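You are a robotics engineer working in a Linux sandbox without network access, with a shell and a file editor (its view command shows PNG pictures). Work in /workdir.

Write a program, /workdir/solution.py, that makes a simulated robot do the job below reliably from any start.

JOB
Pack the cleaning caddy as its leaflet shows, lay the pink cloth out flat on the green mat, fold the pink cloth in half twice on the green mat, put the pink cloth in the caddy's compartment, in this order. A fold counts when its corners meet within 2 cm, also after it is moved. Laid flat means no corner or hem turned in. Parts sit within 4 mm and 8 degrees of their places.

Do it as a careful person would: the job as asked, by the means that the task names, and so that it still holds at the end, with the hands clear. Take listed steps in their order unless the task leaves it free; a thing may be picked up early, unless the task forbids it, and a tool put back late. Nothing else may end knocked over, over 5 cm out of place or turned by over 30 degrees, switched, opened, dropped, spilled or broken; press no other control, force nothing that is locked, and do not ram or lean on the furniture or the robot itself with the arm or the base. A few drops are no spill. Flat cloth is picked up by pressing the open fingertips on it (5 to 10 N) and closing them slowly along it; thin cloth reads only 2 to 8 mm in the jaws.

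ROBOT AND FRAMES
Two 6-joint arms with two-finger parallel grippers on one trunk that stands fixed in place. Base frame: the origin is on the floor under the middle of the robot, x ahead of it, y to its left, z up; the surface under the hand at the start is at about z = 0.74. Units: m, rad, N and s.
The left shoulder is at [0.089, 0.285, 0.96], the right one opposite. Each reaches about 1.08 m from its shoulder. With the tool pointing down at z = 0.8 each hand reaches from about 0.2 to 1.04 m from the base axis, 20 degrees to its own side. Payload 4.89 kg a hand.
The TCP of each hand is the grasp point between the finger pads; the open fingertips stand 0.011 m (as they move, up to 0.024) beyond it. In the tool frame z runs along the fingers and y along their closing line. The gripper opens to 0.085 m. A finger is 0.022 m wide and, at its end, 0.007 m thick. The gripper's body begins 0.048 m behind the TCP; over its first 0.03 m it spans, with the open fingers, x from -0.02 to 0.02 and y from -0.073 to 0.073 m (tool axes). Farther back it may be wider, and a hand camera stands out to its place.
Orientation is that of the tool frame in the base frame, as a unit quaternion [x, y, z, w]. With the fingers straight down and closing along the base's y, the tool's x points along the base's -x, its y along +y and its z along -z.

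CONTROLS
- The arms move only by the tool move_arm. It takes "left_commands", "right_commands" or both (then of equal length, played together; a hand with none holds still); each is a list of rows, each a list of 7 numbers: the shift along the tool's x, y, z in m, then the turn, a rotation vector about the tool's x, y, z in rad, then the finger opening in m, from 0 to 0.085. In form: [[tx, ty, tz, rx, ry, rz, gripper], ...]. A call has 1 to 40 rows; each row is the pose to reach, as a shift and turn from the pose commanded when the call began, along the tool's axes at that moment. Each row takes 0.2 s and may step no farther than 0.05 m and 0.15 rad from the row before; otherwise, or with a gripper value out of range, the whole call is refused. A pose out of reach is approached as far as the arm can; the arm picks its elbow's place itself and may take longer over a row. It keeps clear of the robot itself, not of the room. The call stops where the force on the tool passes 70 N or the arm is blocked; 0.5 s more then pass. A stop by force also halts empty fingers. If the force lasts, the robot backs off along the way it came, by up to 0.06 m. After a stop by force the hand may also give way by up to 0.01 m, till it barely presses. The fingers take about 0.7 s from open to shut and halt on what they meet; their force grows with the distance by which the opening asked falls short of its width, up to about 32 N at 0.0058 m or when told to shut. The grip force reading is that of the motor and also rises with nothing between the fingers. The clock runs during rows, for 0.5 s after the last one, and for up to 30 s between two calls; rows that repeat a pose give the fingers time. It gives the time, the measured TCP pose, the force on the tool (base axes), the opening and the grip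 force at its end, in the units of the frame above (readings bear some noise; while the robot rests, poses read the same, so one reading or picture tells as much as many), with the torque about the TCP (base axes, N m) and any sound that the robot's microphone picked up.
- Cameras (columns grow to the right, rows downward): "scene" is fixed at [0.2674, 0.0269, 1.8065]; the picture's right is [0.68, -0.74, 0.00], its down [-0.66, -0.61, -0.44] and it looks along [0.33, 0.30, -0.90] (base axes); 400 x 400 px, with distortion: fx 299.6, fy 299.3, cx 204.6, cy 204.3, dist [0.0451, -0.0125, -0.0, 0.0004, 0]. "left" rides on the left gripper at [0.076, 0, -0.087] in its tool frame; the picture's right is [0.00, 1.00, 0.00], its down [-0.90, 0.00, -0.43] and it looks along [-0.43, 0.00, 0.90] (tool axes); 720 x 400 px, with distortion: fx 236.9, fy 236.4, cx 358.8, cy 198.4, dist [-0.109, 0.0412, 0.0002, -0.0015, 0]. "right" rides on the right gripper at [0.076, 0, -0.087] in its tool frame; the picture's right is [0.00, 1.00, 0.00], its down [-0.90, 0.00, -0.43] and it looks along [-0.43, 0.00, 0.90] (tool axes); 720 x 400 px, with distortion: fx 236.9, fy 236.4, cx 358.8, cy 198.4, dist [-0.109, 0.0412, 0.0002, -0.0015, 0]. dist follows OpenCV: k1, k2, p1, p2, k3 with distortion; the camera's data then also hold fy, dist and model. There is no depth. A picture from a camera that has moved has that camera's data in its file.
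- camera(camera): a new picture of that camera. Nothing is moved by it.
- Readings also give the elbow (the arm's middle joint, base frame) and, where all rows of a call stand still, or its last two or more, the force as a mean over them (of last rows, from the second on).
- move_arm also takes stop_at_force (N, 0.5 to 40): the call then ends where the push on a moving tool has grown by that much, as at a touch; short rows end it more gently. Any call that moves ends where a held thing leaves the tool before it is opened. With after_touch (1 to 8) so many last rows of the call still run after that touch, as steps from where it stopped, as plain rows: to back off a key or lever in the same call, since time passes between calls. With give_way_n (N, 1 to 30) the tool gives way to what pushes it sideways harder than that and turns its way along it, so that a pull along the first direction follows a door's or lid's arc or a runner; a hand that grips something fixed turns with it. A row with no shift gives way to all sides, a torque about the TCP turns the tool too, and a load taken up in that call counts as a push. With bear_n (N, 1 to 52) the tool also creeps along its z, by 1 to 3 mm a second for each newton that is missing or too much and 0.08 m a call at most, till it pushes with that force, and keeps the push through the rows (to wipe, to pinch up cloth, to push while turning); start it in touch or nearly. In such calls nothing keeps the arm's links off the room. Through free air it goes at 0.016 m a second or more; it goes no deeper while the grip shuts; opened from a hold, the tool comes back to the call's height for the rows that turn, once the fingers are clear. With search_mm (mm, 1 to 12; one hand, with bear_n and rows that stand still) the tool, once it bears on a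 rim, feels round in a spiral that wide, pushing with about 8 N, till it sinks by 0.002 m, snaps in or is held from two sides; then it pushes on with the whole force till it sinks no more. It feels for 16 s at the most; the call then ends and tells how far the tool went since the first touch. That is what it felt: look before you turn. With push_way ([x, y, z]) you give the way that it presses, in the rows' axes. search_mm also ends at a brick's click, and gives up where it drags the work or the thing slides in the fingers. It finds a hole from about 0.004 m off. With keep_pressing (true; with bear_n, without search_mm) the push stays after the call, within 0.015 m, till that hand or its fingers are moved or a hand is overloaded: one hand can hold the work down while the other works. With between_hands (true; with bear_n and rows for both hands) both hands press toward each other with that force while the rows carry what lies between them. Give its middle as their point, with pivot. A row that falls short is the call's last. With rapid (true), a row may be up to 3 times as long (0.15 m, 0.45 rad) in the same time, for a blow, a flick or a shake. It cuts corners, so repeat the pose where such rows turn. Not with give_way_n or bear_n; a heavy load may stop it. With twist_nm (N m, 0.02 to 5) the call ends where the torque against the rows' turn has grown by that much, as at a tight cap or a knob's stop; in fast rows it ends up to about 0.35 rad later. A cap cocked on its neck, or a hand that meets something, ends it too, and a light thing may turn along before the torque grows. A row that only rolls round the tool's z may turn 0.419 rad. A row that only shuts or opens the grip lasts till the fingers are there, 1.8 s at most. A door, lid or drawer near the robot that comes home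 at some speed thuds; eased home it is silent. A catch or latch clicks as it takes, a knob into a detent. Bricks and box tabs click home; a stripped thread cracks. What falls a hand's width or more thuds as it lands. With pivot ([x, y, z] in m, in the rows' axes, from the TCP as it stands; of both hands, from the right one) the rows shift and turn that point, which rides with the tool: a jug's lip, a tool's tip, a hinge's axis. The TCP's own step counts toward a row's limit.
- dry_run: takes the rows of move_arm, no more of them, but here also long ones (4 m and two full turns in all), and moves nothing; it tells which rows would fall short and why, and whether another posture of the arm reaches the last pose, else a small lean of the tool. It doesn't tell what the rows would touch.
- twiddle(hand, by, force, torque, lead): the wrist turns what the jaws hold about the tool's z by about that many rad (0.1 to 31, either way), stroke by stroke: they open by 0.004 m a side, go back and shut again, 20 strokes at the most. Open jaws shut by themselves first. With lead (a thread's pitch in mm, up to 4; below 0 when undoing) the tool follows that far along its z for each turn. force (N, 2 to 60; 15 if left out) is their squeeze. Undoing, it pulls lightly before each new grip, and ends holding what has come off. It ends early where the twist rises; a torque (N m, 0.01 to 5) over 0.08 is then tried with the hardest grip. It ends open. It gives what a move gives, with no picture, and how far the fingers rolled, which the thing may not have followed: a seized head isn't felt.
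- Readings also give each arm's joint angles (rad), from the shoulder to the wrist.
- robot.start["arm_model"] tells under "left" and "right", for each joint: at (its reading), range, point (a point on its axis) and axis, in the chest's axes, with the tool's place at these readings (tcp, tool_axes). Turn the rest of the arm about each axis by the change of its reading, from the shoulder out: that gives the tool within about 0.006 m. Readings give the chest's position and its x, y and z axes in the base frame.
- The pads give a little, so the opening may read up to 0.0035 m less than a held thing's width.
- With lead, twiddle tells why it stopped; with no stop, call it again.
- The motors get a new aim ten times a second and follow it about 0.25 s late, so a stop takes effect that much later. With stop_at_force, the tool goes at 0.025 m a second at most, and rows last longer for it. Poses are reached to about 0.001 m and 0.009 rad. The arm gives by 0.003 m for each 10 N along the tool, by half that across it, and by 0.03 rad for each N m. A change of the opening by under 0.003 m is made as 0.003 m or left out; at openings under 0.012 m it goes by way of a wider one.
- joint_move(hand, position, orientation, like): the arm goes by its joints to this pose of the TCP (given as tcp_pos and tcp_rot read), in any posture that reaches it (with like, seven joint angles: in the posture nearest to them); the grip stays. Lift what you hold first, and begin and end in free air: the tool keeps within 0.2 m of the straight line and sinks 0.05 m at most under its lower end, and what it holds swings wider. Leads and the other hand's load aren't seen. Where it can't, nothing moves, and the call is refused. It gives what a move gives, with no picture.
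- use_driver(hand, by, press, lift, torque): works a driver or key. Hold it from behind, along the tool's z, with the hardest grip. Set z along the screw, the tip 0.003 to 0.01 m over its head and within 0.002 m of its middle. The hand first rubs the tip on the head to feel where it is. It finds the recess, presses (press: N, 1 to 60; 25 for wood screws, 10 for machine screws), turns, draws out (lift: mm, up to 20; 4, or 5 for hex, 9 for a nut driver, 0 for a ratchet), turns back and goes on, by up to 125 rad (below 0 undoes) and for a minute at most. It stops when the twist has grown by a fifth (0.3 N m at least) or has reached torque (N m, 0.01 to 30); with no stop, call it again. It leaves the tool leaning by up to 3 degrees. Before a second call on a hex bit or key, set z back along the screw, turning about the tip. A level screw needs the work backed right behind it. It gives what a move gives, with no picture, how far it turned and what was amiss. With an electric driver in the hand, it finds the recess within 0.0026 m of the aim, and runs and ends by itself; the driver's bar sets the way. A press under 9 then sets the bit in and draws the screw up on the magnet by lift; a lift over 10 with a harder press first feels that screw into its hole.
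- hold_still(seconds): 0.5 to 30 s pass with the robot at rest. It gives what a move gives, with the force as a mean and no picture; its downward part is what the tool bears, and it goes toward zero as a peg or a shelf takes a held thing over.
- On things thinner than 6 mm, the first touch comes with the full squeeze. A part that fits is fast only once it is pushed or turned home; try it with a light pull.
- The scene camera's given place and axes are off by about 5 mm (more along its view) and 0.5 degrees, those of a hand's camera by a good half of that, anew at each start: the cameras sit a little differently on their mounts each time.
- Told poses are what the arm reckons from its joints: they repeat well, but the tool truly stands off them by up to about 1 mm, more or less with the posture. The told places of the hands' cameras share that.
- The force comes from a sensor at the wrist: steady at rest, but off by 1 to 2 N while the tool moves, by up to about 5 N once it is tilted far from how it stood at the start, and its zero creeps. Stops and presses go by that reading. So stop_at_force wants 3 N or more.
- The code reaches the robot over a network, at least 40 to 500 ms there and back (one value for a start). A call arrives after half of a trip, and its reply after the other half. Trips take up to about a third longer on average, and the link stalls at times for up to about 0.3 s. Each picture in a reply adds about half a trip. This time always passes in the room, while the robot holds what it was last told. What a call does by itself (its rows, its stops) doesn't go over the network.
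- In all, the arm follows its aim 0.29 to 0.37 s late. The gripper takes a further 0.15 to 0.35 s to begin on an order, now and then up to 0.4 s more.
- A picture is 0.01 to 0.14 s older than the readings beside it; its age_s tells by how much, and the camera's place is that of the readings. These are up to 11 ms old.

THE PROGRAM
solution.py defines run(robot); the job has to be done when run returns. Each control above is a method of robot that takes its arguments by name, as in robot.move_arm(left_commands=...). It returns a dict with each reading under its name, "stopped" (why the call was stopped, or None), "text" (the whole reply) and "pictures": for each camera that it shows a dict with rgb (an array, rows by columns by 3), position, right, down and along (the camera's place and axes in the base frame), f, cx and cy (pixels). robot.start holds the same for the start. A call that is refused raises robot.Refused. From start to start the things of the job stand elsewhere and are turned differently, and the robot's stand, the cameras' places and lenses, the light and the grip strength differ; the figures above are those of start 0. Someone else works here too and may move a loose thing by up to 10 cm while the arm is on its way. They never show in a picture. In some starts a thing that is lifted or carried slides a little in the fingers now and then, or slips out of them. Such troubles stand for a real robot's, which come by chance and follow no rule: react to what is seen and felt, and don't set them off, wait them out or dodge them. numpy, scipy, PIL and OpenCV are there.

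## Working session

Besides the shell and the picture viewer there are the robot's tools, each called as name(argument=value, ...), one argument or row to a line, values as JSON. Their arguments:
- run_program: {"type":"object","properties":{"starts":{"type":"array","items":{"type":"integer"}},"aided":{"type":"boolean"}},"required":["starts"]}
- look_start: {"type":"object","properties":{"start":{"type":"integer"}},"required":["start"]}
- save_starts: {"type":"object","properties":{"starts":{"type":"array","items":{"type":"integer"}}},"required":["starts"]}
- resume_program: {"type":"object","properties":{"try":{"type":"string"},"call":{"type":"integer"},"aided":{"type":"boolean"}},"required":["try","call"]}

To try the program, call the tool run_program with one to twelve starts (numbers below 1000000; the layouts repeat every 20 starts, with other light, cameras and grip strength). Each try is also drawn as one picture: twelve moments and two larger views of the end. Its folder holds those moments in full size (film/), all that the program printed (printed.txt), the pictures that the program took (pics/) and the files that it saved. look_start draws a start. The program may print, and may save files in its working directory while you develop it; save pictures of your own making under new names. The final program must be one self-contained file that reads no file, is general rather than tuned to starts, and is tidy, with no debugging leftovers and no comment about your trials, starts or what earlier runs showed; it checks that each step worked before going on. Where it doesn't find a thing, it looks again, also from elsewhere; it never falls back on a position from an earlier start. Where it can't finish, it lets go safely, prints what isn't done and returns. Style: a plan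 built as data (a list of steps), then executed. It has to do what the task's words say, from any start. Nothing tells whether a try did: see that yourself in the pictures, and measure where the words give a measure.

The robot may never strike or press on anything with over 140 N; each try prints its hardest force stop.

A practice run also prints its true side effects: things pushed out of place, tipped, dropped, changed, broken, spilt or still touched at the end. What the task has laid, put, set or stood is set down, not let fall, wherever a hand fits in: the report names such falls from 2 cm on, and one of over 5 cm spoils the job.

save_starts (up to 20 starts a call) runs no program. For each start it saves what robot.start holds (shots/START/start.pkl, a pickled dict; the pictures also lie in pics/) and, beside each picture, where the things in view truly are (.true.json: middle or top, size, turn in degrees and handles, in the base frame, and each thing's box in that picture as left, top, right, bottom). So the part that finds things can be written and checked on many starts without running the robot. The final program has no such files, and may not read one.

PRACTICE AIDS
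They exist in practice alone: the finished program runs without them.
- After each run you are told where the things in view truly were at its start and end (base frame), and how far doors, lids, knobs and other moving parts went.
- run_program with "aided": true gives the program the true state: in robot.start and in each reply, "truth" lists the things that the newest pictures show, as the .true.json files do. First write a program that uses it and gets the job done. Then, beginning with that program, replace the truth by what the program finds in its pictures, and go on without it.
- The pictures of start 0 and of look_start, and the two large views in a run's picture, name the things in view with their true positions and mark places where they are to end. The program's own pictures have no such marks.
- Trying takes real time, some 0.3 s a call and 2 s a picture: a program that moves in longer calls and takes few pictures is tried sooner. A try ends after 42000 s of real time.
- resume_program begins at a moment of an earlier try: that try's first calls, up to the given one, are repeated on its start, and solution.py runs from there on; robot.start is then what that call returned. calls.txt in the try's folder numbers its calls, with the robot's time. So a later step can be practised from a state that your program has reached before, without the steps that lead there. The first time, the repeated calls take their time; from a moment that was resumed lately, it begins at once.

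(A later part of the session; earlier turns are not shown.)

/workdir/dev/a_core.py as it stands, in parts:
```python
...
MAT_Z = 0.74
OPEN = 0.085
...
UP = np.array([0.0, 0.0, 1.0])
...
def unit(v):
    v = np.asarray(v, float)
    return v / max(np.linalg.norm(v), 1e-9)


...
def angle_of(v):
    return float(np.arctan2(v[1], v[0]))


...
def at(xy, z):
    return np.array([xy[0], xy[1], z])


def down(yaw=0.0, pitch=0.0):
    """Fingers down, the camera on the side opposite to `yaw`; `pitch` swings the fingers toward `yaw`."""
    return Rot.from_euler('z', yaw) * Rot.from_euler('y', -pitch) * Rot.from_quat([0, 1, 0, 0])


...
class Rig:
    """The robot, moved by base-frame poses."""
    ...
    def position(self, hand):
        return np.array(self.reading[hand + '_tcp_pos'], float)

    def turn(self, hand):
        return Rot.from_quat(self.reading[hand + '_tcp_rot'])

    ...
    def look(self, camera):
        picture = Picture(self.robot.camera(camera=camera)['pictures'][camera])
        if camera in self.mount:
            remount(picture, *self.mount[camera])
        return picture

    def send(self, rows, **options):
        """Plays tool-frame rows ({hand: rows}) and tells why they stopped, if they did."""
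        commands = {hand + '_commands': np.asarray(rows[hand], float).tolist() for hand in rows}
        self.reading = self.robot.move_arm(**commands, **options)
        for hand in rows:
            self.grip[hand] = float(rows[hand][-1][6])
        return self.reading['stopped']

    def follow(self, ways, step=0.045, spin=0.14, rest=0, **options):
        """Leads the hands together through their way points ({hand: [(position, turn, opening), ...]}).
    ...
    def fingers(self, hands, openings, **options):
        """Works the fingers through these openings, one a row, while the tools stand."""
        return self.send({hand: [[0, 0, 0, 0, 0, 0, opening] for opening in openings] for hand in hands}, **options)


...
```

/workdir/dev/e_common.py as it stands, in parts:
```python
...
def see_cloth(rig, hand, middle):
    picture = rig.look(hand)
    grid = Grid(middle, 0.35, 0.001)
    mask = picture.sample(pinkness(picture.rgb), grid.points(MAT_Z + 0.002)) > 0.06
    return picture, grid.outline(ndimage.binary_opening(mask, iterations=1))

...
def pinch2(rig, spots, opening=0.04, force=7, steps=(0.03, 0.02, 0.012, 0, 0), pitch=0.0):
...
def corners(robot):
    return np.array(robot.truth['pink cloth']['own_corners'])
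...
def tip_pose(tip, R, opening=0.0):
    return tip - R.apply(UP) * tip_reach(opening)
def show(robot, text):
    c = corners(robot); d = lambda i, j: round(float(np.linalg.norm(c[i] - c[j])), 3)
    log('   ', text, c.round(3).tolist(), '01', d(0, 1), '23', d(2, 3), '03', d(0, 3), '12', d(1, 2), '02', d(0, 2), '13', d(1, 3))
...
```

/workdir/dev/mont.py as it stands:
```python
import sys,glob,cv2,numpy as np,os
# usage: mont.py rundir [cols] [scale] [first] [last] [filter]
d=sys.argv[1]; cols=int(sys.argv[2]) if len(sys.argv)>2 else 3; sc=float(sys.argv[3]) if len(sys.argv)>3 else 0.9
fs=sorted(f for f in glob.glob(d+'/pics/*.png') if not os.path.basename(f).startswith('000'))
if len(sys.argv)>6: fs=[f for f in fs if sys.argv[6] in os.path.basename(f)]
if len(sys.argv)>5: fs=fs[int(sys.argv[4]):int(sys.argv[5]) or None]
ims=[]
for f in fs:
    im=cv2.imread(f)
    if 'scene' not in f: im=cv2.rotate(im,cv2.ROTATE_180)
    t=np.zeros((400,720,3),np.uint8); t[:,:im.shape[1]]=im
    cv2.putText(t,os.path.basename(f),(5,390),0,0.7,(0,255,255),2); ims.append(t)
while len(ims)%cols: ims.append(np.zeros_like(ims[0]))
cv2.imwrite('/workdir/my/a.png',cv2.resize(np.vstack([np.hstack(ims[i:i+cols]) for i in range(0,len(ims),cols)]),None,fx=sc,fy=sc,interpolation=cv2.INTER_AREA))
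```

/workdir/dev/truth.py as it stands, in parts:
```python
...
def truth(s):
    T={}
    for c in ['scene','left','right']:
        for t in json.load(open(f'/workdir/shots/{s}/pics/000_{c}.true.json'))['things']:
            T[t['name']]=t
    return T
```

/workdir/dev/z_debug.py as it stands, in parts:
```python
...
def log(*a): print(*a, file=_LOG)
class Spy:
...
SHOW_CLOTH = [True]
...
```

```bash
cd /workdir && cat runs/011_start19/log.txt | cut -c1-220; python dev/mont.py runs/011_start19 3 0.75 2 0
```

```text
#1 pic left
#2 t=119.3 l[0.5979, 0.0933, 0.8995] F[0.5, 0.2, -0.1] w0.0397 r[0.595, -0.1579, 0.8993] F[0.2, -1.5, 0.1] w0.0403  (6s)
#3 t=121.2 l[0.5976, 0.0926, 0.772] F[0.8, -0.2, 0.1] w0.0397 r[0.5949, -0.1582, 0.7727] F[0.3, -0.8, 0.7] w0.0403  (4s)
#4 t=129.4 l[0.5993, 0.0924, 0.7658] F[1.7, 1.2, 7.7] w0.0029 r[0.5952, -0.158, 0.7655] F[1.2, -1.7, 7.0] w0.0029 bear_n=7  (70s)
    pinched [[0.731, 0.112, 0.741], [0.472, 0.115, 0.743], [0.466, -0.178, 0.742], [0.724, -0.18, 0.744]] 01 0.259 23 0.258 03 0.292 12 0.293 02 0.393 13 0.388
#5 pic left
#6 t=133.2 l[0.4673, 0.0962, 0.9309] F[0.8, -0.1, -0.3] w0.0029 r[0.465, -0.1562, 0.9316] F[0.3, -0.4, -0.3] w0.0029  (33s)
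    hang [[0.462, 0.115, 0.773], [0.46, 0.115, 0.775], [0.448, -0.178, 0.778], [0.472, -0.177, 0.777]] 01 0.003 23 0.024 03 0.292 12 0.293 02 0.293 13 0.292
#7 pic scene
#8 t=136.8 l[0.6603, 0.093, 0.775] F[-0.3, 0.1, 0.5] w0.0029 r[0.6558, -0.1603, 0.7753] F[-0.1, -2.2, 0.9] w0.0029  (29s)
    laid [[0.52, 0.112, 0.742], [0.516, 0.115, 0.744], [0.512, -0.179, 0.744], [0.516, -0.179, 0.742]] 01 0.005 23 0.004 03 0.291 12 0.294 02 0.291 13 0.294
#9 pic left
#10 t=138.7 l[0.6604, 0.0931, 0.7749] F[-0.6, -0.5, 0.3] w0.0294 r[0.6558, -0.1604, 0.7752] F[0.4, -2.0, 0.8] w0.0294  (12s)
    opened [[0.52, 0.112, 0.742], [0.516, 0.115, 0.744], [0.512, -0.179, 0.743], [0.515, -0.179, 0.742]] 01 0.005 23 0.003 03 0.291 12 0.294 02 0.291 13 0.294
#11 t=139.9 l[0.6982, 0.0925, 0.8454] F[-0.6, -0.1, -0.2] w0.0294 r[0.6937, -0.161, 0.8456] F[0.0, -2.2, 0.8] w0.0294  (5s)
    left [[0.52, 0.112, 0.742], [0.516, 0.115, 0.744], [0.512, -0.179, 0.743], [0.515, -0.179, 0.742]] 01 0.005 23 0.003 03 0.291 12 0.294 02 0.291 13 0.294
#12 t=143.2 l[0.5703, -0.0306, 0.9604] F[0.6, 0.7, -0.4] w0.0294 r[0.4495, -0.2894, 1.0002] F[0.3, -1.2, 0.0] w0.0294  (6s)
#13 pic left
    fold1 [[0.52, 0.112, 0.742], [0.516, 0.115, 0.744], [0.512, -0.179, 0.743], [0.515, -0.179, 0.742]] 01 0.005 23 0.003 03 0.291 12 0.294 02 0.291 13 0.294
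0.5884413719177246 -0.03156602382659912 (0.30817699432373047, 0.15855799615383148) 3.1218323977755684
#14 t=144.9 r[0.4507, -0.35, 0.9507] F[0.0, -0.8, 0.1] w0.0294  (2s)
#15 t=147.0 l[0.5886, -0.0309, 0.7698] F[0.8, 0.1, 0.1] w0.0496  (4s)
#16 t=151.9 l[0.5894, -0.0311, 0.7674] F[-0.1, -0.3, 9.0] w0.0080 bear_n=7  (43s)
    pinched [[0.523, 0.096, 0.742], [0.52, 0.099, 0.745], [0.514, -0.165, 0.744], [0.518, -0.165, 0.742]] 01 0.005 23 0.004 03 0.261 12 0.264 02 0.261 13 0.264
#17 pic left
#18 t=155.6 l[0.5861, -0.1412, 0.9298] F[0.3, 0.4, -0.5] w0.0048  (41s)
    hang [[0.522, -0.132, 0.772], [0.524, -0.127, 0.772], [0.51, -0.176, 0.78], [0.515, -0.152, 0.771]] 01 0.005 23 0.026 03 0.021 12 0.052 02 0.046 13 0.027
#19 pic scene
#20 t=159.2 l[0.5893, 0.0502, 0.7756] F[0.3, -0.3, -0.3] w0.0048  (37s)
    laid [[0.519, -0.089, 0.742], [0.515, -0.081, 0.741], [0.507, -0.092, 0.749], [0.513, -0.093, 0.747]] 01 0.009 23 0.006 03 0.009 12 0.016 02 0.014 13 0.014
#21 pic left
#22 t=161.1 l[0.5893, 0.0503, 0.7755] F[0.0, -0.6, -0.7] w0.0294  (15s)
    opened [[0.519, -0.089, 0.742], [0.515, -0.081, 0.741], [0.507, -0.092, 0.749], [0.513, -0.093, 0.747]] 01 0.009 23 0.006 03 0.009 12 0.016 02 0.014 13 0.014
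#23 t=162.3 l[0.5898, 0.0883, 0.8452] F[0.1, -0.4, -0.4] w0.0294  (3s)
    left [[0.519, -0.089, 0.742], [0.515, -0.081, 0.741], [0.507, -0.092, 0.749], [0.513, -0.093, 0.747]] 01 0.009 23 0.006 03 0.009 12 0.016 02 0.014 13 0.014
#24 t=164.0 l[0.57, -0.0304, 0.9406] F[0.8, 0.0, -0.2] w0.0294  (3s)
#25 pic left
    fold2 [[0.519, -0.089, 0.742], [0.515, -0.081, 0.741], [0.507, -0.092, 0.749], [0.513, -0.093, 0.747]] 01 0.009 23 0.006 03 0.009 12 0.016 02 0.014 13 0.014
```

View /workdir/my/a.png

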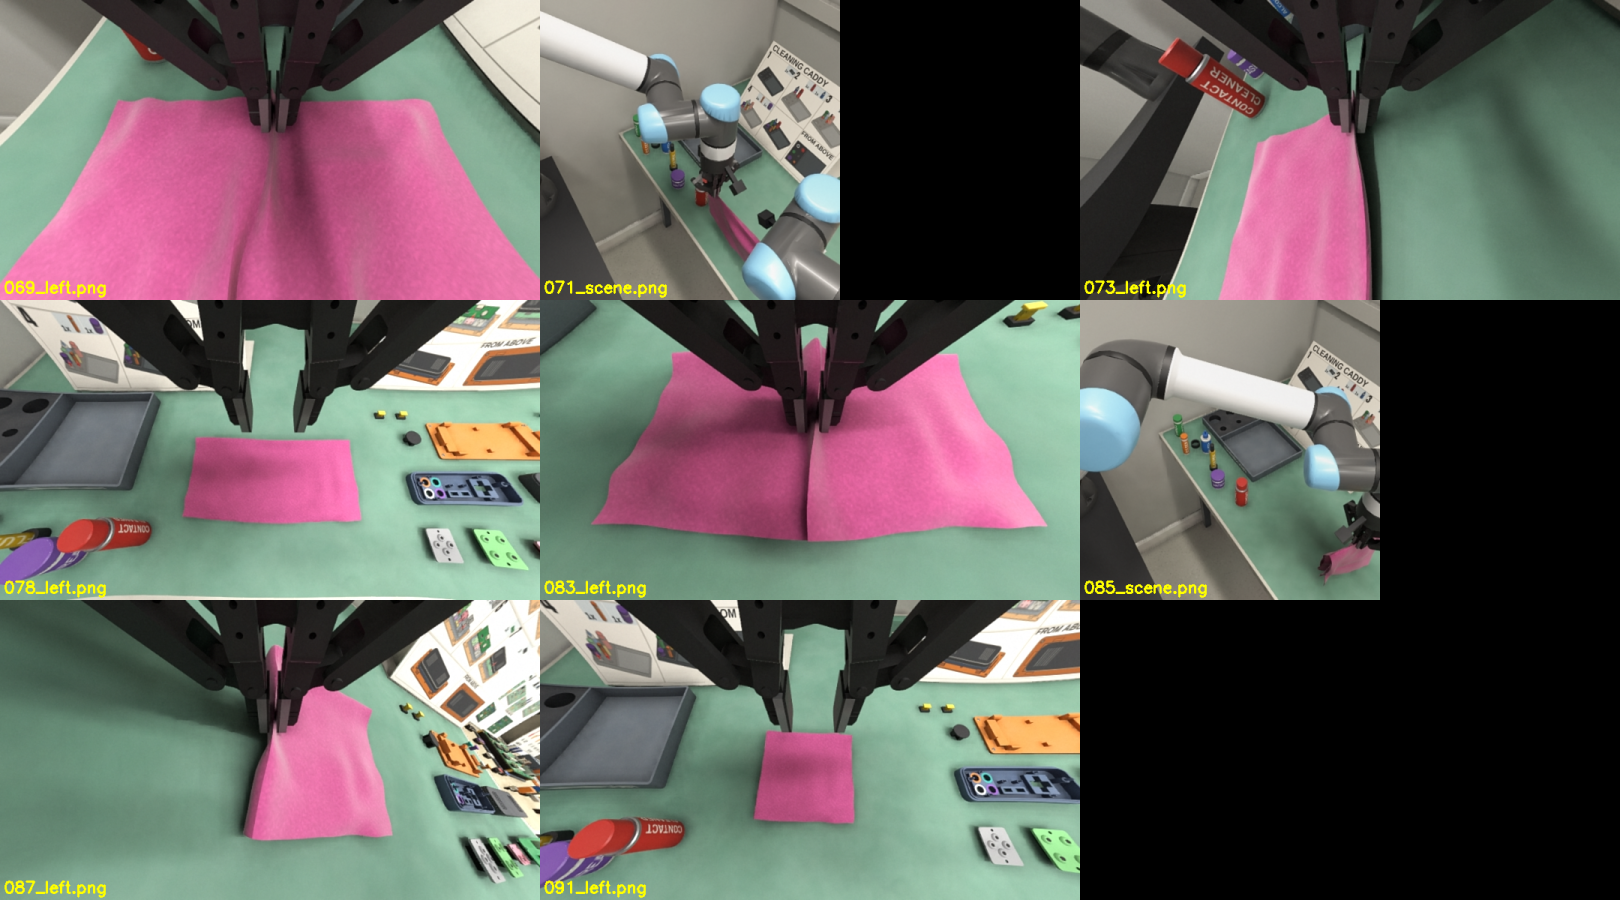

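```bash
cd /workdir && tail -2 runs/011_start19/calls.txt && cat > dev/e4.py <<'EOF'
def run(robot):
    robot = Spy(robot); rig = Rig(robot); SHOW_CLOTH[0] = False
    rig.grip = {'left': 0.03, 'right': 0.03}
    mid = np.array([0.57, -0.03]); k = np.pi / 2
    pic, line = see_cloth(rig, 'left', mid); show(robot, 'fold2')
    (cx, cy), size, ang = cv2.minAreaRect(line.astype(np.float32)); log(cx, cy, size, ang)
    spot = np.array([cx, line[:, 1].max() - 0.03])
    pinch2(rig, {'left': (spot, 0.0)}, opening=0.045, steps=(0.035, 0.025, 0.015, 0, 0)); show(robot, 'pinched'); rig.look('left')
    box = np.array([0.66, 0.323])
    rig.follow({'left': [(at(spot, 0.95), None, None)]}, step=0.03); show(robot, 'up'); rig.look('scene')
    rig.follow({'left': [(at(box + [0.085, 0], 0.95), down(k), None)]}, step=0.03, rest=2); show(robot, 'over'); rig.look('scene')
    R2 = Rot.from_euler('y', -0.4) * down(k)
    rig.follow({'left': [(at(box + [0.08, 0], 0.90), None, None), (at(box + [0.04, 0], 0.875), None, None), (tip_pose(at(box + [-0.05, 0], 0.765), R2), R2, None)]}, step=0.02, rest=1); show(robot, 'laid'); rig.look('left')
    rig.fingers(['left'], [0.03]); show(robot, 'opened')
    rig.follow({'left': [(rig.position('left') - 0.08 * rig.turn('left').apply(UP), None, None), (at(box + [-0.02, 0], 0.96), down(), OPEN)]}); show(robot, 'left'); rig.look('left')
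EOF
cat dev/a_core.py dev/z_debug.py dev/e_common.py dev/e4.py > solution.py
```

```text
69 164.0 s move_arm
70 164.1 s camera
```

resume_program(
  try="runs/011_start19",
  call=70,
  aided=true,
)

```text
start 19: the program ran to its end; ended at 187 s after 13 calls; force stops 0; side effects: none; picture: runs/012_start19/film.png
truly, at the start (base frame, m): alcohol bottle middle [0.504, 0.42, 0.789], turned -70.0 degrees; contact cleaner can middle [0.488, 0.181, 0.792], turned -43.0 degrees; swab tube middle [0.46, 0.535, 0.785], turned 162.0 degrees; flux pen middle [0.483, 0.339, 0.799], turned -90.0 degrees; grease pot middle [0.463, 0.277, 0.765], turned -107.0 degrees; solder tube middle [0.44, 0.449, 0.783], turned -91.0 degrees; pink cloth middle [0.655, -0.044, 0.758], its own corners [[0.617, -0.074, 0.741], [0.6, 0.005, 0.75], [0.568, -0.04, 0.752], [0.794, -0.105, 0.753]], 25% lying open; green mat top [0.748, -0.062, 0.74], turned 90.0 degrees; caddy's compartment top [0.66, 0.323, 0.745], turned 90.0 degrees; direction contact pad middle [0.473, -0.3, 0.75], turned -90.0 degrees; cleaning caddy middle [0.66, 0.385, 0.755], turned -90.0 degrees; menu key middle [0.723, -0.265, 0.747], turned -90.0 degrees; direction key middle [0.663, -0.315, 0.747], turned -90.0 degrees; front shell middle [0.563, -0.365, 0.752], turned -90.0 degrees; menu key middle [0.723, -0.315, 0.747], turned -90.0 degrees; button contact pad middle [0.473, -0.375, 0.75], turned -90.0 degrees
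truly, at the end (base frame, m): alcohol bottle middle [0.504, 0.42, 0.789], turned -70.0 degrees; contact cleaner can middle [0.488, 0.181, 0.792], turned -43.0 degrees; swab tube middle [0.46, 0.535, 0.785], turned 162.0 degrees; flux pen middle [0.483, 0.339, 0.799], turned -90.0 degrees; grease pot middle [0.463, 0.277, 0.765], turned -107.0 degrees; solder tube middle [0.44, 0.449, 0.783], turned -91.0 degrees; pink cloth middle [0.679, 0.328, 0.762], its own corners [[0.697, 0.329, 0.746], [0.726, 0.296, 0.746], [0.706, 0.255, 0.757], [0.777, 0.307, 0.778]], 26% lying open; green mat top [0.748, -0.062, 0.74], turned 90.0 degrees; caddy's compartment top [0.66, 0.323, 0.745], turned 90.0 degrees; button contact pad middle [0.473, -0.375, 0.75], turned -90.0 degrees; direction contact pad middle [0.473, -0.3, 0.75], turned -90.0 degrees; menu contact pad middle [0.473, -0.445, 0.75], turned -90.0 degrees; front shell middle [0.563, -0.365, 0.752], turned -90.0 degrees; cleaning caddy middle [0.66, 0.385, 0.755], turned -90.0 degrees; leaflet middle [0.886, 0.23, 0.873], turned -91.0 degrees; direction key middle [0.663, -0.315, 0.747], turned -90.0 degrees
```

```bash
cd /workdir && cat runs/012_start19/log.txt | cut -c1-220; python dev/mont.py runs/012_start19 3 0.7 1 0
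```

```text
#1 pic left
    fold2 [[0.519, -0.089, 0.742], [0.515, -0.081, 0.741], [0.507, -0.092, 0.749], [0.513, -0.093, 0.747]] 01 0.009 23 0.006 03 0.009 12 0.016 02 0.014 13 0.014
0.5898703932762146 -0.023436792194843292 (0.16135817766189575, 0.16152335703372955) 87.63375091552734
#2 t=166.7 l[0.5892, 0.0302, 0.77] F[0.7, -0.4, 0.2] w0.0448  (8s)
#3 t=170.5 l[0.5901, 0.0298, 0.7674] F[0.2, -0.2, 8.3] w0.0093 bear_n=7  (47s)
    pinched [[0.519, -0.076, 0.742], [0.515, -0.068, 0.741], [0.506, -0.073, 0.749], [0.512, -0.08, 0.748]] 01 0.009 23 0.009 03 0.01 12 0.013 02 0.015 13 0.014
#4 pic left
#5 t=173.1 l[0.5893, 0.0298, 0.947] F[0.3, 0.2, -0.5] w0.0077  (24s)
    up [[0.673, 0.06, 0.741], [0.548, 0.047, 0.785], [0.547, 0.009, 0.814], [0.595, -0.029, 0.741]] 01 0.133 23 0.095 03 0.118 12 0.048 02 0.154 13 0.1
#6 pic scene
#7 t=177.0 l[0.746, 0.3227, 0.9499] F[0.4, 0.0, -0.7] w0.0026  (31s)
    over [[0.699, 0.33, 0.746], [0.722, 0.278, 0.793], [0.773, 0.284, 0.822], [0.776, 0.275, 0.751]] 01 0.074 23 0.072 03 0.095 12 0.059 02 0.116 13 0.068
#8 pic scene
#9 t=181.0 l[0.6004, 0.3215, 0.7879] F[1.6, 0.3, -0.2] w0.0026  (42s)
    laid [[0.697, 0.329, 0.746], [0.725, 0.297, 0.746], [0.707, 0.252, 0.758], [0.777, 0.308, 0.777]] 01 0.043 23 0.092 03 0.088 12 0.05 02 0.079 13 0.062
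#10 pic left
#11 t=182.7 l[0.6004, 0.3216, 0.7877] F[1.4, 0.1, 0.1] w0.0304  (16s)
    opened [[0.697, 0.329, 0.746], [0.726, 0.296, 0.746], [0.708, 0.251, 0.758], [0.777, 0.307, 0.778]] 01 0.044 23 0.091 03 0.089 12 0.05 02 0.08 13 0.061
#12 t=186.3 l[0.639, 0.3233, 0.9602] F[0.0, 0.1, -0.6] w0.0851  (13s)
    left [[0.697, 0.329, 0.746], [0.726, 0.296, 0.746], [0.706, 0.255, 0.757], [0.777, 0.307, 0.778]] 01 0.044 23 0.09 03 0.089 12 0.047 02 0.075 13 0.061
#13 pic left
```

View /workdir/my/a.png

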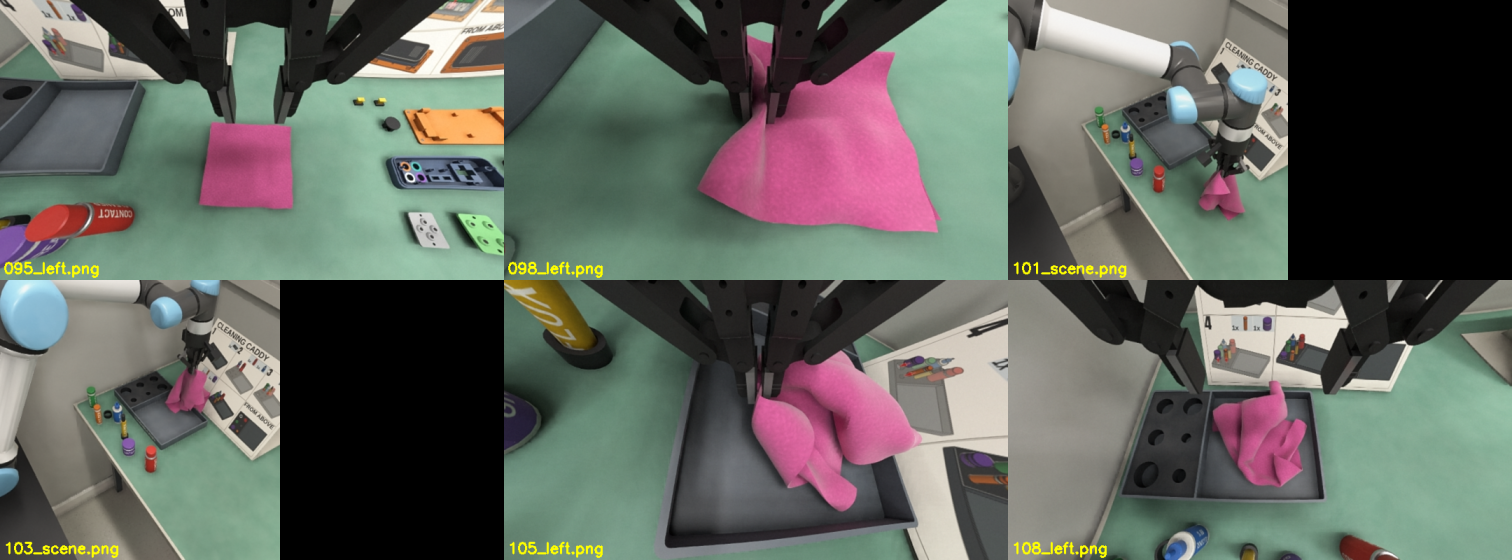

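```bash
cd /workdir && cat > dev/e4.py <<'EOF'
def run(robot):
    robot = Spy(robot); rig = Rig(robot); SHOW_CLOTH[0] = False
    rig.grip = {'left': 0.03, 'right': 0.03}
    mid = np.array([0.57, -0.03]); k = np.pi / 2
    pic, line = see_cloth(rig, 'left', mid); show(robot, 'fold2')
    (cx, cy), size, ang = cv2.minAreaRect(line.astype(np.float32)); log(cx, cy, size, ang)
    spot = np.array([line[:, 0].min() + 0.055, cy])
    rig.follow({'left': [(at(spot, 0.9), down(k), 0.065)]})
    pinch2(rig, {'left': (spot, k)}, opening=0.065, steps=(0.055, 0.045, 0.035, 0.025, 0.015, 0, 0)); show(robot, 'pinched'); rig.look('left')
    box = np.array([0.66, 0.323])
    rig.follow({'left': [(at(spot, 0.91), None, None)]}, step=0.02); show(robot, 'up'); rig.look('left')
    rig.follow({'left': [(at(box + [0.075, 0], 0.91), down(k), None)]}, step=0.03, rest=2); show(robot, 'over'); rig.look('scene')
    rig.follow({'left': [(at(box + [0.07, 0], 0.86), None, None), (at(box + [0.04, 0], 0.835), None, None), (at(box + [-0.025, 0], 0.78), None, None)]}, step=0.02, rest=1); show(robot, 'laid'); rig.look('left')
    rig.fingers(['left'], [0, 0, 0.02, 0.03, 0.04, 0.05, 0.06], bear_n=3); show(robot, 'opened'); rig.look('left')
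    rig.follow({'left': [(rig.position('left') - 0.08 * rig.turn('left').apply(UP), None, None), (at(box + [-0.02, 0], 0.96), down(), OPEN)]}); show(robot, 'left'); rig.look('left')
EOF
cat dev/a_core.py dev/z_debug.py dev/e_common.py dev/e4.py > solution.py
```

```text
(no output)
```

resume_program(
  try="runs/011_start19",
  call=70,
  aided=true,
)

```text
start 19: the program ran to its end; ended at 193 s after 15 calls; force stops 0; side effects: none; picture: runs/013_start19/film.png
truly, at the start (base frame, m): alcohol bottle middle [0.504, 0.42, 0.789], turned -70.0 degrees; contact cleaner can middle [0.488, 0.181, 0.792], turned -43.0 degrees; swab tube middle [0.46, 0.535, 0.785], turned 162.0 degrees; flux pen middle [0.483, 0.339, 0.799], turned -90.0 degrees; grease pot middle [0.463, 0.277, 0.765], turned -107.0 degrees; solder tube middle [0.44, 0.449, 0.783], turned -91.0 degrees; pink cloth middle [0.655, -0.044, 0.758], its own corners [[0.617, -0.074, 0.741], [0.6, 0.005, 0.75], [0.568, -0.04, 0.752], [0.794, -0.105, 0.753]], 25% lying open; green mat top [0.748, -0.062, 0.74], turned 90.0 degrees; caddy's compartment top [0.66, 0.323, 0.745], turned 90.0 degrees; direction contact pad middle [0.473, -0.3, 0.75], turned -90.0 degrees; cleaning caddy middle [0.66, 0.385, 0.755], turned -90.0 degrees; menu key middle [0.723, -0.265, 0.747], turned -90.0 degrees; direction key middle [0.663, -0.315, 0.747], turned -90.0 degrees; front shell middle [0.563, -0.365, 0.752], turned -90.0 degrees; menu key middle [0.723, -0.315, 0.747], turned -90.0 degrees; button contact pad middle [0.473, -0.375, 0.75], turned -90.0 degrees
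truly, at the end (base frame, m): alcohol bottle middle [0.504, 0.42, 0.789], turned -70.0 degrees; contact cleaner can middle [0.488, 0.181, 0.792], turned -43.0 degrees; swab tube middle [0.46, 0.535, 0.785], turned 162.0 degrees; flux pen middle [0.483, 0.339, 0.799], turned -90.0 degrees; grease pot middle [0.463, 0.277, 0.765], turned -107.0 degrees; solder tube middle [0.44, 0.449, 0.783], turned -91.0 degrees; pink cloth middle [0.653, 0.324, 0.756], its own corners [[0.629, 0.254, 0.749], [0.658, 0.264, 0.746], [0.57, 0.288, 0.77], [0.609, 0.257, 0.746]], 22% lying open; green mat top [0.748, -0.062, 0.74], turned 90.0 degrees; caddy's compartment top [0.66, 0.323, 0.745], turned 90.0 degrees; button contact pad middle [0.473, -0.375, 0.75], turned -90.0 degrees; direction contact pad middle [0.473, -0.3, 0.75], turned -90.0 degrees; menu contact pad middle [0.473, -0.445, 0.75], turned -90.0 degrees; front shell middle [0.563, -0.365, 0.752], turned -90.0 degrees; cleaning caddy middle [0.66, 0.385, 0.755], turned -90.0 degrees; leaflet middle [0.886, 0.23, 0.873], turned -91.0 degrees; direction key middle [0.663, -0.315, 0.747], turned -90.0 degrees
```

```bash
cd /workdir && cat runs/013_start19/log.txt | cut -c1-220; python dev/mont.py runs/013_start19 3 0.7 2 0
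```

```text
#1 pic left
    fold2 [[0.519, -0.089, 0.742], [0.515, -0.081, 0.741], [0.507, -0.092, 0.749], [0.513, -0.093, 0.747]] 01 0.009 23 0.006 03 0.009 12 0.016 02 0.014 13 0.014
0.5898887515068054 -0.023475050926208496 (0.16135543584823608, 0.16151858866214752) 87.6626968383789
#2 t=167.8 l[0.563, -0.0232, 0.9] F[0.6, -0.1, -0.3] w0.0656  (11s)
#3 t=169.7 l[0.5634, -0.0234, 0.7668] F[0.4, -0.1, 0.1] w0.0656  (9s)
#4 t=174.8 l[0.5635, -0.0236, 0.7691] F[0.8, 0.3, 6.2] w0.0067 bear_n=7  (87s)
    pinched [[0.555, -0.09, 0.744], [0.541, -0.083, 0.743], [0.519, -0.048, 0.777], [0.533, -0.087, 0.752]] 01 0.016 23 0.048 03 0.024 12 0.054 02 0.064 13 0.013
#5 pic left
#6 t=177.5 l[0.5625, -0.0235, 0.9073] F[1.0, -0.5, -0.8] w0.0051  (36s)
    up [[0.55, -0.088, 0.881], [0.557, -0.083, 0.857], [0.521, -0.051, 0.917], [0.532, -0.085, 0.877]] 01 0.025 23 0.054 03 0.019 12 0.077 02 0.059 13 0.032
#7 pic left
#8 t=181.6 l[0.736, 0.3223, 0.9098] F[0.4, 0.3, -0.9] w0.0051  (56s)
    over [[0.725, 0.257, 0.883], [0.731, 0.262, 0.859], [0.695, 0.295, 0.919], [0.706, 0.261, 0.879]] 01 0.025 23 0.054 03 0.02 12 0.077 02 0.06 13 0.032
#9 pic scene
#10 t=184.9 l[0.6347, 0.3233, 0.781] F[1.3, 0.6, 1.5] w0.0051  (55s)
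    laid [[0.626, 0.257, 0.755], [0.656, 0.264, 0.746], [0.592, 0.297, 0.788], [0.607, 0.262, 0.751]] 01 0.032 23 0.053 03 0.02 12 0.083 02 0.062 13 0.049
#11 pic left
#12 t=188.4 l[0.6348, 0.3229, 0.771] F[0.5, 0.0, 0.1] w0.0602 bear_n=3  (29s)
    opened [[0.629, 0.254, 0.749], [0.658, 0.264, 0.746], [0.57, 0.288, 0.77], [0.609, 0.257, 0.746]] 01 0.031 23 0.055 03 0.02 12 0.094 02 0.071 13 0.049
#13 pic left
#14 t=192.3 l[0.6403, 0.323, 0.96] F[0.2, 0.7, -0.3] w0.0848  (10s)
    left [[0.629, 0.254, 0.749], [0.658, 0.264, 0.746], [0.57, 0.288, 0.77], [0.609, 0.257, 0.746]] 01 0.031 23 0.055 03 0.02 12 0.094 02 0.071 13 0.049
#15 pic left
```

View /workdir/my/a.png

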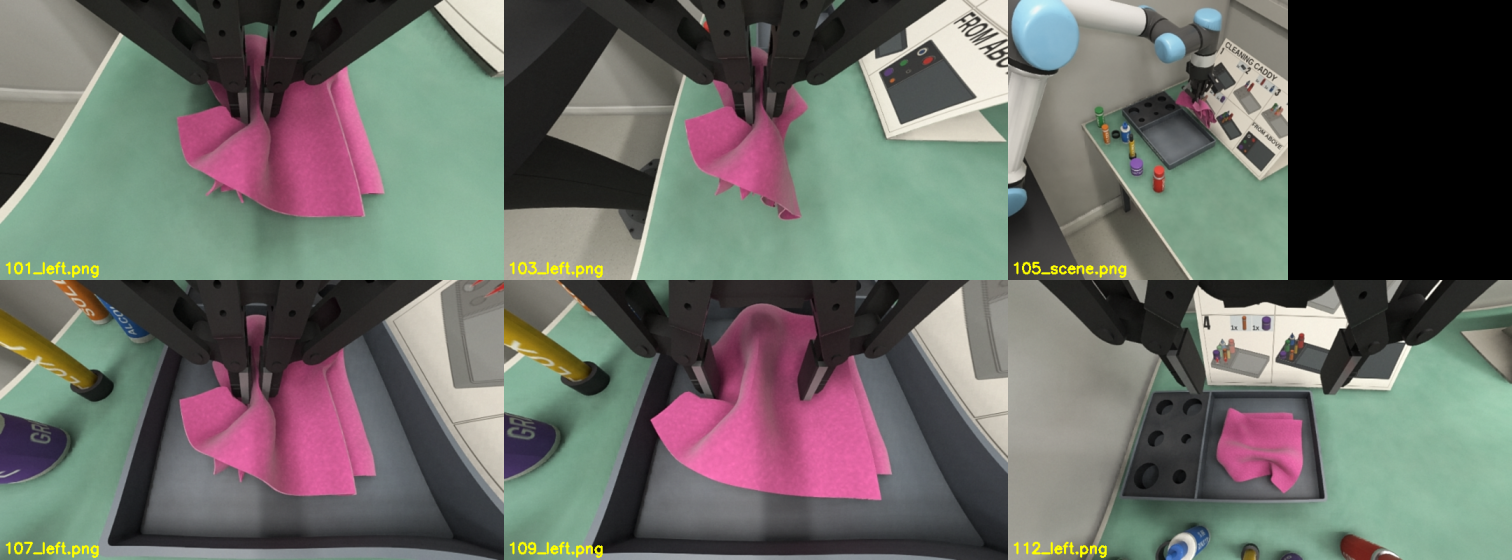

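```bash
cd /workdir && cat > dev/e4.py <<'EOF'
def run(robot):
    robot = Spy(robot); rig = Rig(robot); SHOW_CLOTH[0] = False
    rig.grip = {'left': 0.03, 'right': 0.03}
    mid = np.array([0.57, -0.03]); k = np.pi / 2
    pic, line = see_cloth(rig, 'left', mid); show(robot, 'fold2'); log(robot.truth['pink cloth'])
    (cx, cy), size, ang = cv2.minAreaRect(line.astype(np.float32)); log(cx, cy, size, ang)
    W = 0.056
    spot = np.array([cx - 0.005, line[:, 1].max() + 0.004 - W / 2])
    R = Rot.from_euler('x', -0.07) * down(0)
    low = tip_pose(at(spot, MAT_Z + 0.014), R, W)
    rig.follow({'left': [(low + [0, 0, 0.05], R, W), (low, R, W)]})
    rig.look('left')
    rows = [[0, 0, 0, 0, 0, 0, W]] * 4
    for w in np.arange(W - 0.004, 0.011, -0.004):
        rows += [[0, -(W - w) / 2 + 0.001, 0, 0, 0, 0, w], [0, -(W - w) / 2, 0, 0, 0, 0, w]]
    rows += [rows[-1][:6] + [0]] * 3
    rig.send({'left': rows}, bear_n=7); show(robot, 'pinched'); rig.look('left')
    box = np.array([0.66, 0.323])
    rig.follow({'left': [(at(spot + [0, -0.06], 0.86), down(0), None), (at(spot + [0, -0.08], 0.93), None, None)]}, step=0.02); show(robot, 'up'); rig.look('left')
    rig.follow({'left': [(at(box + [0.075, 0], 0.93), down(k), None)]}, step=0.03, rest=2); show(robot, 'over'); rig.look('scene')
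    rig.follow({'left': [(at(box + [0.08, 0], 0.885), None, None), (at(box + [0.04, 0], 0.86), None, None), (at(box + [-0.045, 0], 0.777), None, None)]}, step=0.02, rest=1); show(robot, 'laid'); rig.look('left')
    rig.fingers(['left'], [0.04]); show(robot, 'opened'); rig.look('left')
    rig.follow({'left': [(rig.position('left') - 0.08 * rig.turn('left').apply(UP), None, None), (at(box + [-0.02, 0], 0.96), down(), OPEN)]}); show(robot, 'left'); rig.look('left')
EOF
cat dev/a_core.py dev/z_debug.py dev/e_common.py dev/e4.py > solution.py
```

```text
(no output)
```

resume_program(
  try="runs/011_start19",
  call=70,
  aided=true,
)

```text
start 19: the program ran to its end; ended at 190 s after 15 calls; force stops 0; side effects: none; picture: runs/014_start19/film.png
truly, at the start (base frame, m): alcohol bottle middle [0.504, 0.42, 0.789], turned -70.0 degrees; contact cleaner can middle [0.488, 0.181, 0.792], turned -43.0 degrees; swab tube middle [0.46, 0.535, 0.785], turned 162.0 degrees; flux pen middle [0.483, 0.339, 0.799], turned -90.0 degrees; grease pot middle [0.463, 0.277, 0.765], turned -107.0 degrees; solder tube middle [0.44, 0.449, 0.783], turned -91.0 degrees; pink cloth middle [0.655, -0.044, 0.758], its own corners [[0.617, -0.074, 0.741], [0.6, 0.005, 0.75], [0.568, -0.04, 0.752], [0.794, -0.105, 0.753]], 25% lying open; green mat top [0.748, -0.062, 0.74], turned 90.0 degrees; caddy's compartment top [0.66, 0.323, 0.745], turned 90.0 degrees; direction contact pad middle [0.473, -0.3, 0.75], turned -90.0 degrees; cleaning caddy middle [0.66, 0.385, 0.755], turned -90.0 degrees; menu key middle [0.723, -0.265, 0.747], turned -90.0 degrees; direction key middle [0.663, -0.315, 0.747], turned -90.0 degrees; front shell middle [0.563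, -0.365, 0.752], turned -90.0 degrees; menu key middle [0.723, -0.315, 0.747], turned -90.0 degrees; button contact pad middle [0.473, -0.375, 0.75], turned -90.0 degrees
truly, at the end (base frame, m): alcohol bottle middle [0.504, 0.42, 0.789], turned -70.0 degrees; contact cleaner can middle [0.488, 0.181, 0.792], turned -43.0 degrees; swab tube middle [0.46, 0.535, 0.785], turned 162.0 degrees; flux pen middle [0.483, 0.339, 0.799], turned -90.0 degrees; grease pot middle [0.463, 0.277, 0.765], turned -107.0 degrees; solder tube middle [0.44, 0.449, 0.783], turned -91.0 degrees; pink cloth middle [0.648, 0.327, 0.752], its own corners [[0.723, 0.266, 0.746], [0.722, 0.281, 0.746], [0.716, 0.25, 0.752], [0.717, 0.254, 0.748]], 26% lying open; green mat top [0.748, -0.062, 0.74], turned 90.0 degrees; caddy's compartment top [0.66, 0.323, 0.745], turned 90.0 degrees; button contact pad middle [0.473, -0.375, 0.75], turned -90.0 degrees; direction contact pad middle [0.473, -0.3, 0.75], turned -90.0 degrees; menu contact pad middle [0.473, -0.445, 0.75], turned -90.0 degrees; front shell middle [0.563, -0.365, 0.752], turned -90.0 degrees; cleaning caddy middle [0.66, 0.385, 0.755], turned -90.0 degrees; leaflet middle [0.886, 0.23, 0.873], turned -91.0 degrees; direction key middle [0.663, -0.315, 0.747], turned -90.0 degrees
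```

```bash
cd /workdir && cat runs/014_start19/log.txt | cut -c1-320; python dev/mont.py runs/014_start19 3 0.7 2 0
```

```text
#1 pic left
    fold2 [[0.519, -0.089, 0.742], [0.515, -0.081, 0.741], [0.507, -0.092, 0.749], [0.513, -0.093, 0.747]] 01 0.009 23 0.006 03 0.009 12 0.016 02 0.014 13 0.014
{'name': 'pink cloth', 'centre': [0.584, -0.022, 0.745], 'corners': [[0.507, -0.092, 0.749], [0.65, -0.102, 0.758], [0.656, 0.045, 0.765], [0.512, 0.053, 0.755]], 'top_z': 0.766, 'own_corners': [[0.519, -0.089, 0.742], [0.515, -0.081, 0.741], [0.507, -0.092, 0.749], [0.513, -0.093, 0.747]], 'lies_open': 0.26}
0.5898887515068054 -0.023475050926208496 (0.16135543584823608, 0.16151858866214752) 87.6626968383789
#2 t=166.7 l[0.5843, 0.0373, 0.7733] F[0.6, -0.2, 0.1] w0.0557  (6s)
#3 pic left
#4 t=172.5 l[0.585, 0.0172, 0.7666] F[0.3, 0.2, 1.1] w0.0182 bear_n=7 STOP stopped in row 25 (left hand): the held thing left the tool; the commanded pose is now the measured one (57s)
    pinched [[0.52, -0.09, 0.742], [0.515, -0.082, 0.741], [0.508, -0.093, 0.748], [0.513, -0.094, 0.746]] 01 0.009 23 0.005 03 0.009 12 0.015 02 0.014 13 0.013
#5 pic left
#6 t=175.6 l[0.5854, -0.0431, 0.9302] F[0.1, -0.1, -0.7] w0.0038  (41s)
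    up [[0.526, -0.044, 0.79], [0.544, -0.03, 0.779], [0.505, -0.064, 0.812], [0.513, -0.049, 0.805]] 01 0.025 23 0.018 03 0.02 12 0.061 02 0.036 13 0.045
#7 pic left
#8 t=179.9 l[0.7341, 0.3228, 0.9305] F[0.3, -0.1, -0.7] w0.0035  (54s)
    over [[0.729, 0.265, 0.789], [0.718, 0.283, 0.778], [0.755, 0.248, 0.81], [0.734, 0.25, 0.804]] 01 0.024 23 0.022 03 0.022 12 0.06 02 0.037 13 0.045
#9 pic scene
#10 t=183.6 l[0.6147, 0.3228, 0.7781] F[1.1, -0.3, 2.2] w0.0038  (53s)
    laid [[0.722, 0.266, 0.746], [0.721, 0.281, 0.746], [0.715, 0.25, 0.752], [0.716, 0.253, 0.748]] 01 0.015 23 0.005 03 0.014 12 0.032 02 0.018 13 0.029
#11 pic left
#12 t=185.4 l[0.6144, 0.3228, 0.7771] F[0.6, 0.1, -0.2] w0.0400  (23s)
    opened [[0.723, 0.266, 0.746], [0.722, 0.281, 0.746], [0.717, 0.25, 0.752], [0.717, 0.254, 0.748]] 01 0.015 23 0.006 03 0.014 12 0.032 02 0.018 13 0.028
#13 pic left
#14 t=189.3 l[0.6412, 0.3227, 0.9603] F[0.7, 0.0, -0.7] w0.0851  (18s)
    left [[0.723, 0.266, 0.746], [0.722, 0.281, 0.746], [0.716, 0.25, 0.752], [0.717, 0.254, 0.748]] 01 0.015 23 0.006 03 0.014 12 0.032 02 0.018 13 0.028
#15 pic left
```

View /workdir/my/a.png

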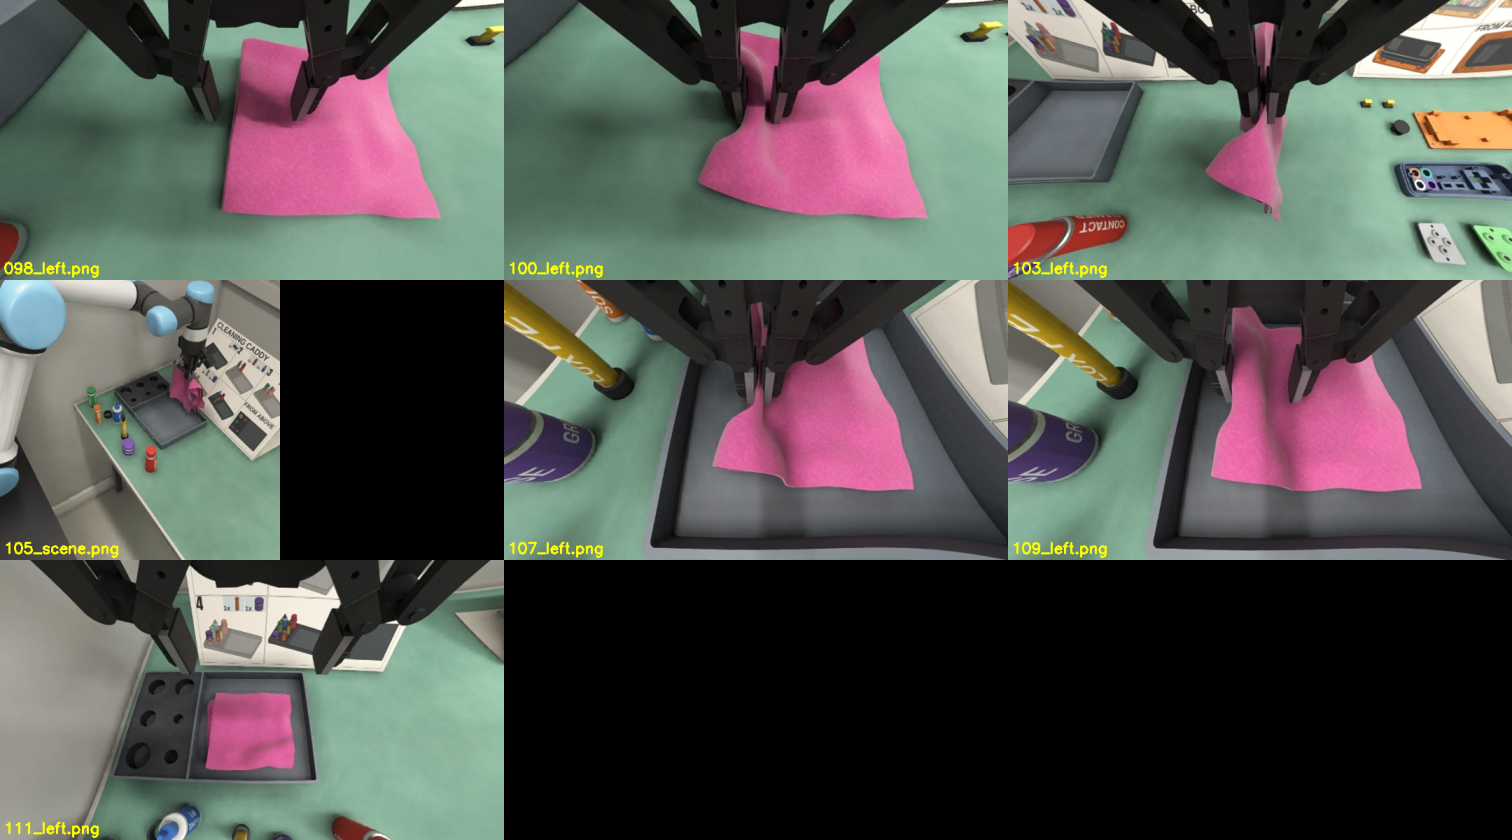

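```bash
cd /workdir && cat > dev/e4.py <<'EOF'
def run(robot):
    robot = Spy(robot); rig = Rig(robot); SHOW_CLOTH[0] = False
    rig.grip = {'left': 0.03, 'right': 0.03}
    mid = np.array([0.57, -0.03]); k = np.pi / 2
    rig.look('left'); c = corners(robot)[:, :2]
    out = unit(c.mean(0) - robot.truth['pink cloth']['centre'][:2]); tipc = c.mean(0) + out * ((c - c.mean(0)) @ out).max()
    W = 0.066
    spot = tipc + out * (0.006 - W / 2)
    yaw = angle_of(out) + k            # tool +y points outward when yaw = out - 90; here -y does
    R0 = down(yaw); sg = np.sign(R0.apply([0, 1, 0])[:2] @ out)
    R = Rot.from_rotvec(0.06 * np.cross(UP, at(out, 0))) * R0
    low = tip_pose(at(spot, MAT_Z + 0.012), R, W)
    rig.follow({'left': [(low + [0, 0, 0.05], R, W), (low, R, W)]})
    rig.look('left')
    rows = [[0, 0, 0, 0, 0, 0, W]] * 4
    for w in np.arange(W - 0.004, 0.017, -0.004):
        rows += [[0, -sg * ((W - w) / 2 - 0.001), 0, 0, 0, 0, w], [0, -sg * (W - w) / 2, 0, 0, 0, 0, w]]
    rig.send({'left': rows}, bear_n=7); show(robot, 'swept'); rig.look('left')
    rig.fingers(['left'], [0.01, 0, 0]); show(robot, 'pinched')
    box = np.array([0.66, 0.323]); p = rig.position('left')[:2]
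    rig.follow({'left': [(at(p - 0.07 * out, 0.88), R0, None), (at(p - 0.10 * out, 0.97), None, None)]}, step=0.02); show(robot, 'up'); rig.look('left')
    rig.follow({'left': [(at(box - 0.10 * out, 0.97), None, None)]}, step=0.03, rest=2); show(robot, 'over'); rig.look('scene')
    rig.follow({'left': [(at(box - 0.10 * out, 0.925), None, None), (at(box - 0.05 * out, 0.89), None, None), (at(box + 0.05 * out, 0.777), None, None)]}, step=0.02, rest=1); show(robot, 'laid'); rig.look('left')
    rig.follow({'left': [(rig.position('left') + at(0.015 * out, 0), None, 0.04)]}, rest=2); show(robot, 'opened'); rig.look('left')
    rig.follow({'left': [(rig.position('left') - 0.08 * rig.turn('left').apply(UP), None, None), (at(box + [-0.02, 0], 0.96), down(), OPEN)]}); show(robot, 'left'); rig.look('left')
EOF
cat dev/a_core.py dev/z_debug.py dev/e_common.py dev/e4.py > solution.py
```

```text
(no output)
```

resume_program(
  try="runs/011_start19",
  call=70,
  aided=true,
)

```text
start 19: the program ran to its end; ended at 192 s after 16 calls; force stops 0; side effects: none; picture: runs/015_start19/film.png
truly, at the start (base frame, m): alcohol bottle middle [0.504, 0.42, 0.789], turned -70.0 degrees; contact cleaner can middle [0.488, 0.181, 0.792], turned -43.0 degrees; swab tube middle [0.46, 0.535, 0.785], turned 162.0 degrees; flux pen middle [0.483, 0.339, 0.799], turned -90.0 degrees; grease pot middle [0.463, 0.277, 0.765], turned -107.0 degrees; solder tube middle [0.44, 0.449, 0.783], turned -91.0 degrees; pink cloth middle [0.655, -0.044, 0.758], its own corners [[0.617, -0.074, 0.741], [0.6, 0.005, 0.75], [0.568, -0.04, 0.752], [0.794, -0.105, 0.753]], 25% lying open; green mat top [0.748, -0.062, 0.74], turned 90.0 degrees; caddy's compartment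 top [0.66, 0.323, 0.745], turned 90.0 degrees; direction contact pad middle [0.473, -0.3, 0.75], turned -90.0 degrees; cleaning caddy middle [0.66, 0.385, 0.755], turned -90.0 degrees; menu key middle [0.723, -0.265, 0.747], turned -90.0 degrees; direction key middle [0.663, -0.315, 0.747], turned -90.0 degrees; front shell middle [0.563, -0.365, 0.752], turned -90.0 degrees; menu key middle [0.723, -0.315, 0.747], turned -90.0 degrees; button contact pad middle [0.473, -0.375, 0.75], turned -90.0 degrees
truly, at the end (base frame, m): alcohol bottle middle [0.504, 0.42, 0.789], turned -70.0 degrees; contact cleaner can middle [0.488, 0.181, 0.792], turned -43.0 degrees; swab tube middle [0.46, 0.535, 0.785], turned 162.0 degrees; flux pen middle [0.483, 0.339, 0.799], turned -90.0 degrees; grease pot middle [0.463, 0.277, 0.765], turned -107.0 degrees; solder tube middle [0.44, 0.449, 0.783], turned -91.0 degrees; pink cloth middle [0.665, 0.327, 0.753], its own corners [[0.604, 0.261, 0.746], [0.593, 0.342, 0.756], [0.591, 0.259, 0.753], [0.599, 0.263, 0.754]], 27% lying open; green mat top [0.748, -0.062, 0.74], turned 90.0 degrees; caddy's compartment top [0.66, 0.323, 0.745], turned 90.0 degrees; button contact pad middle [0.473, -0.375, 0.75], turned -90.0 degrees; direction contact pad middle [0.473, -0.3, 0.75], turned -90.0 degrees; menu contact pad middle [0.473, -0.445, 0.75], turned -90.0 degrees; front shell middle [0.563, -0.365, 0.752], turned -90.0 degrees; cleaning caddy middle [0.66, 0.385, 0.755], turned -90.0 degrees; leaflet middle [0.886, 0.23, 0.873], turned -91.0 degrees; direction key middle [0.663, -0.315, 0.747], turned -90.0 degrees
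```

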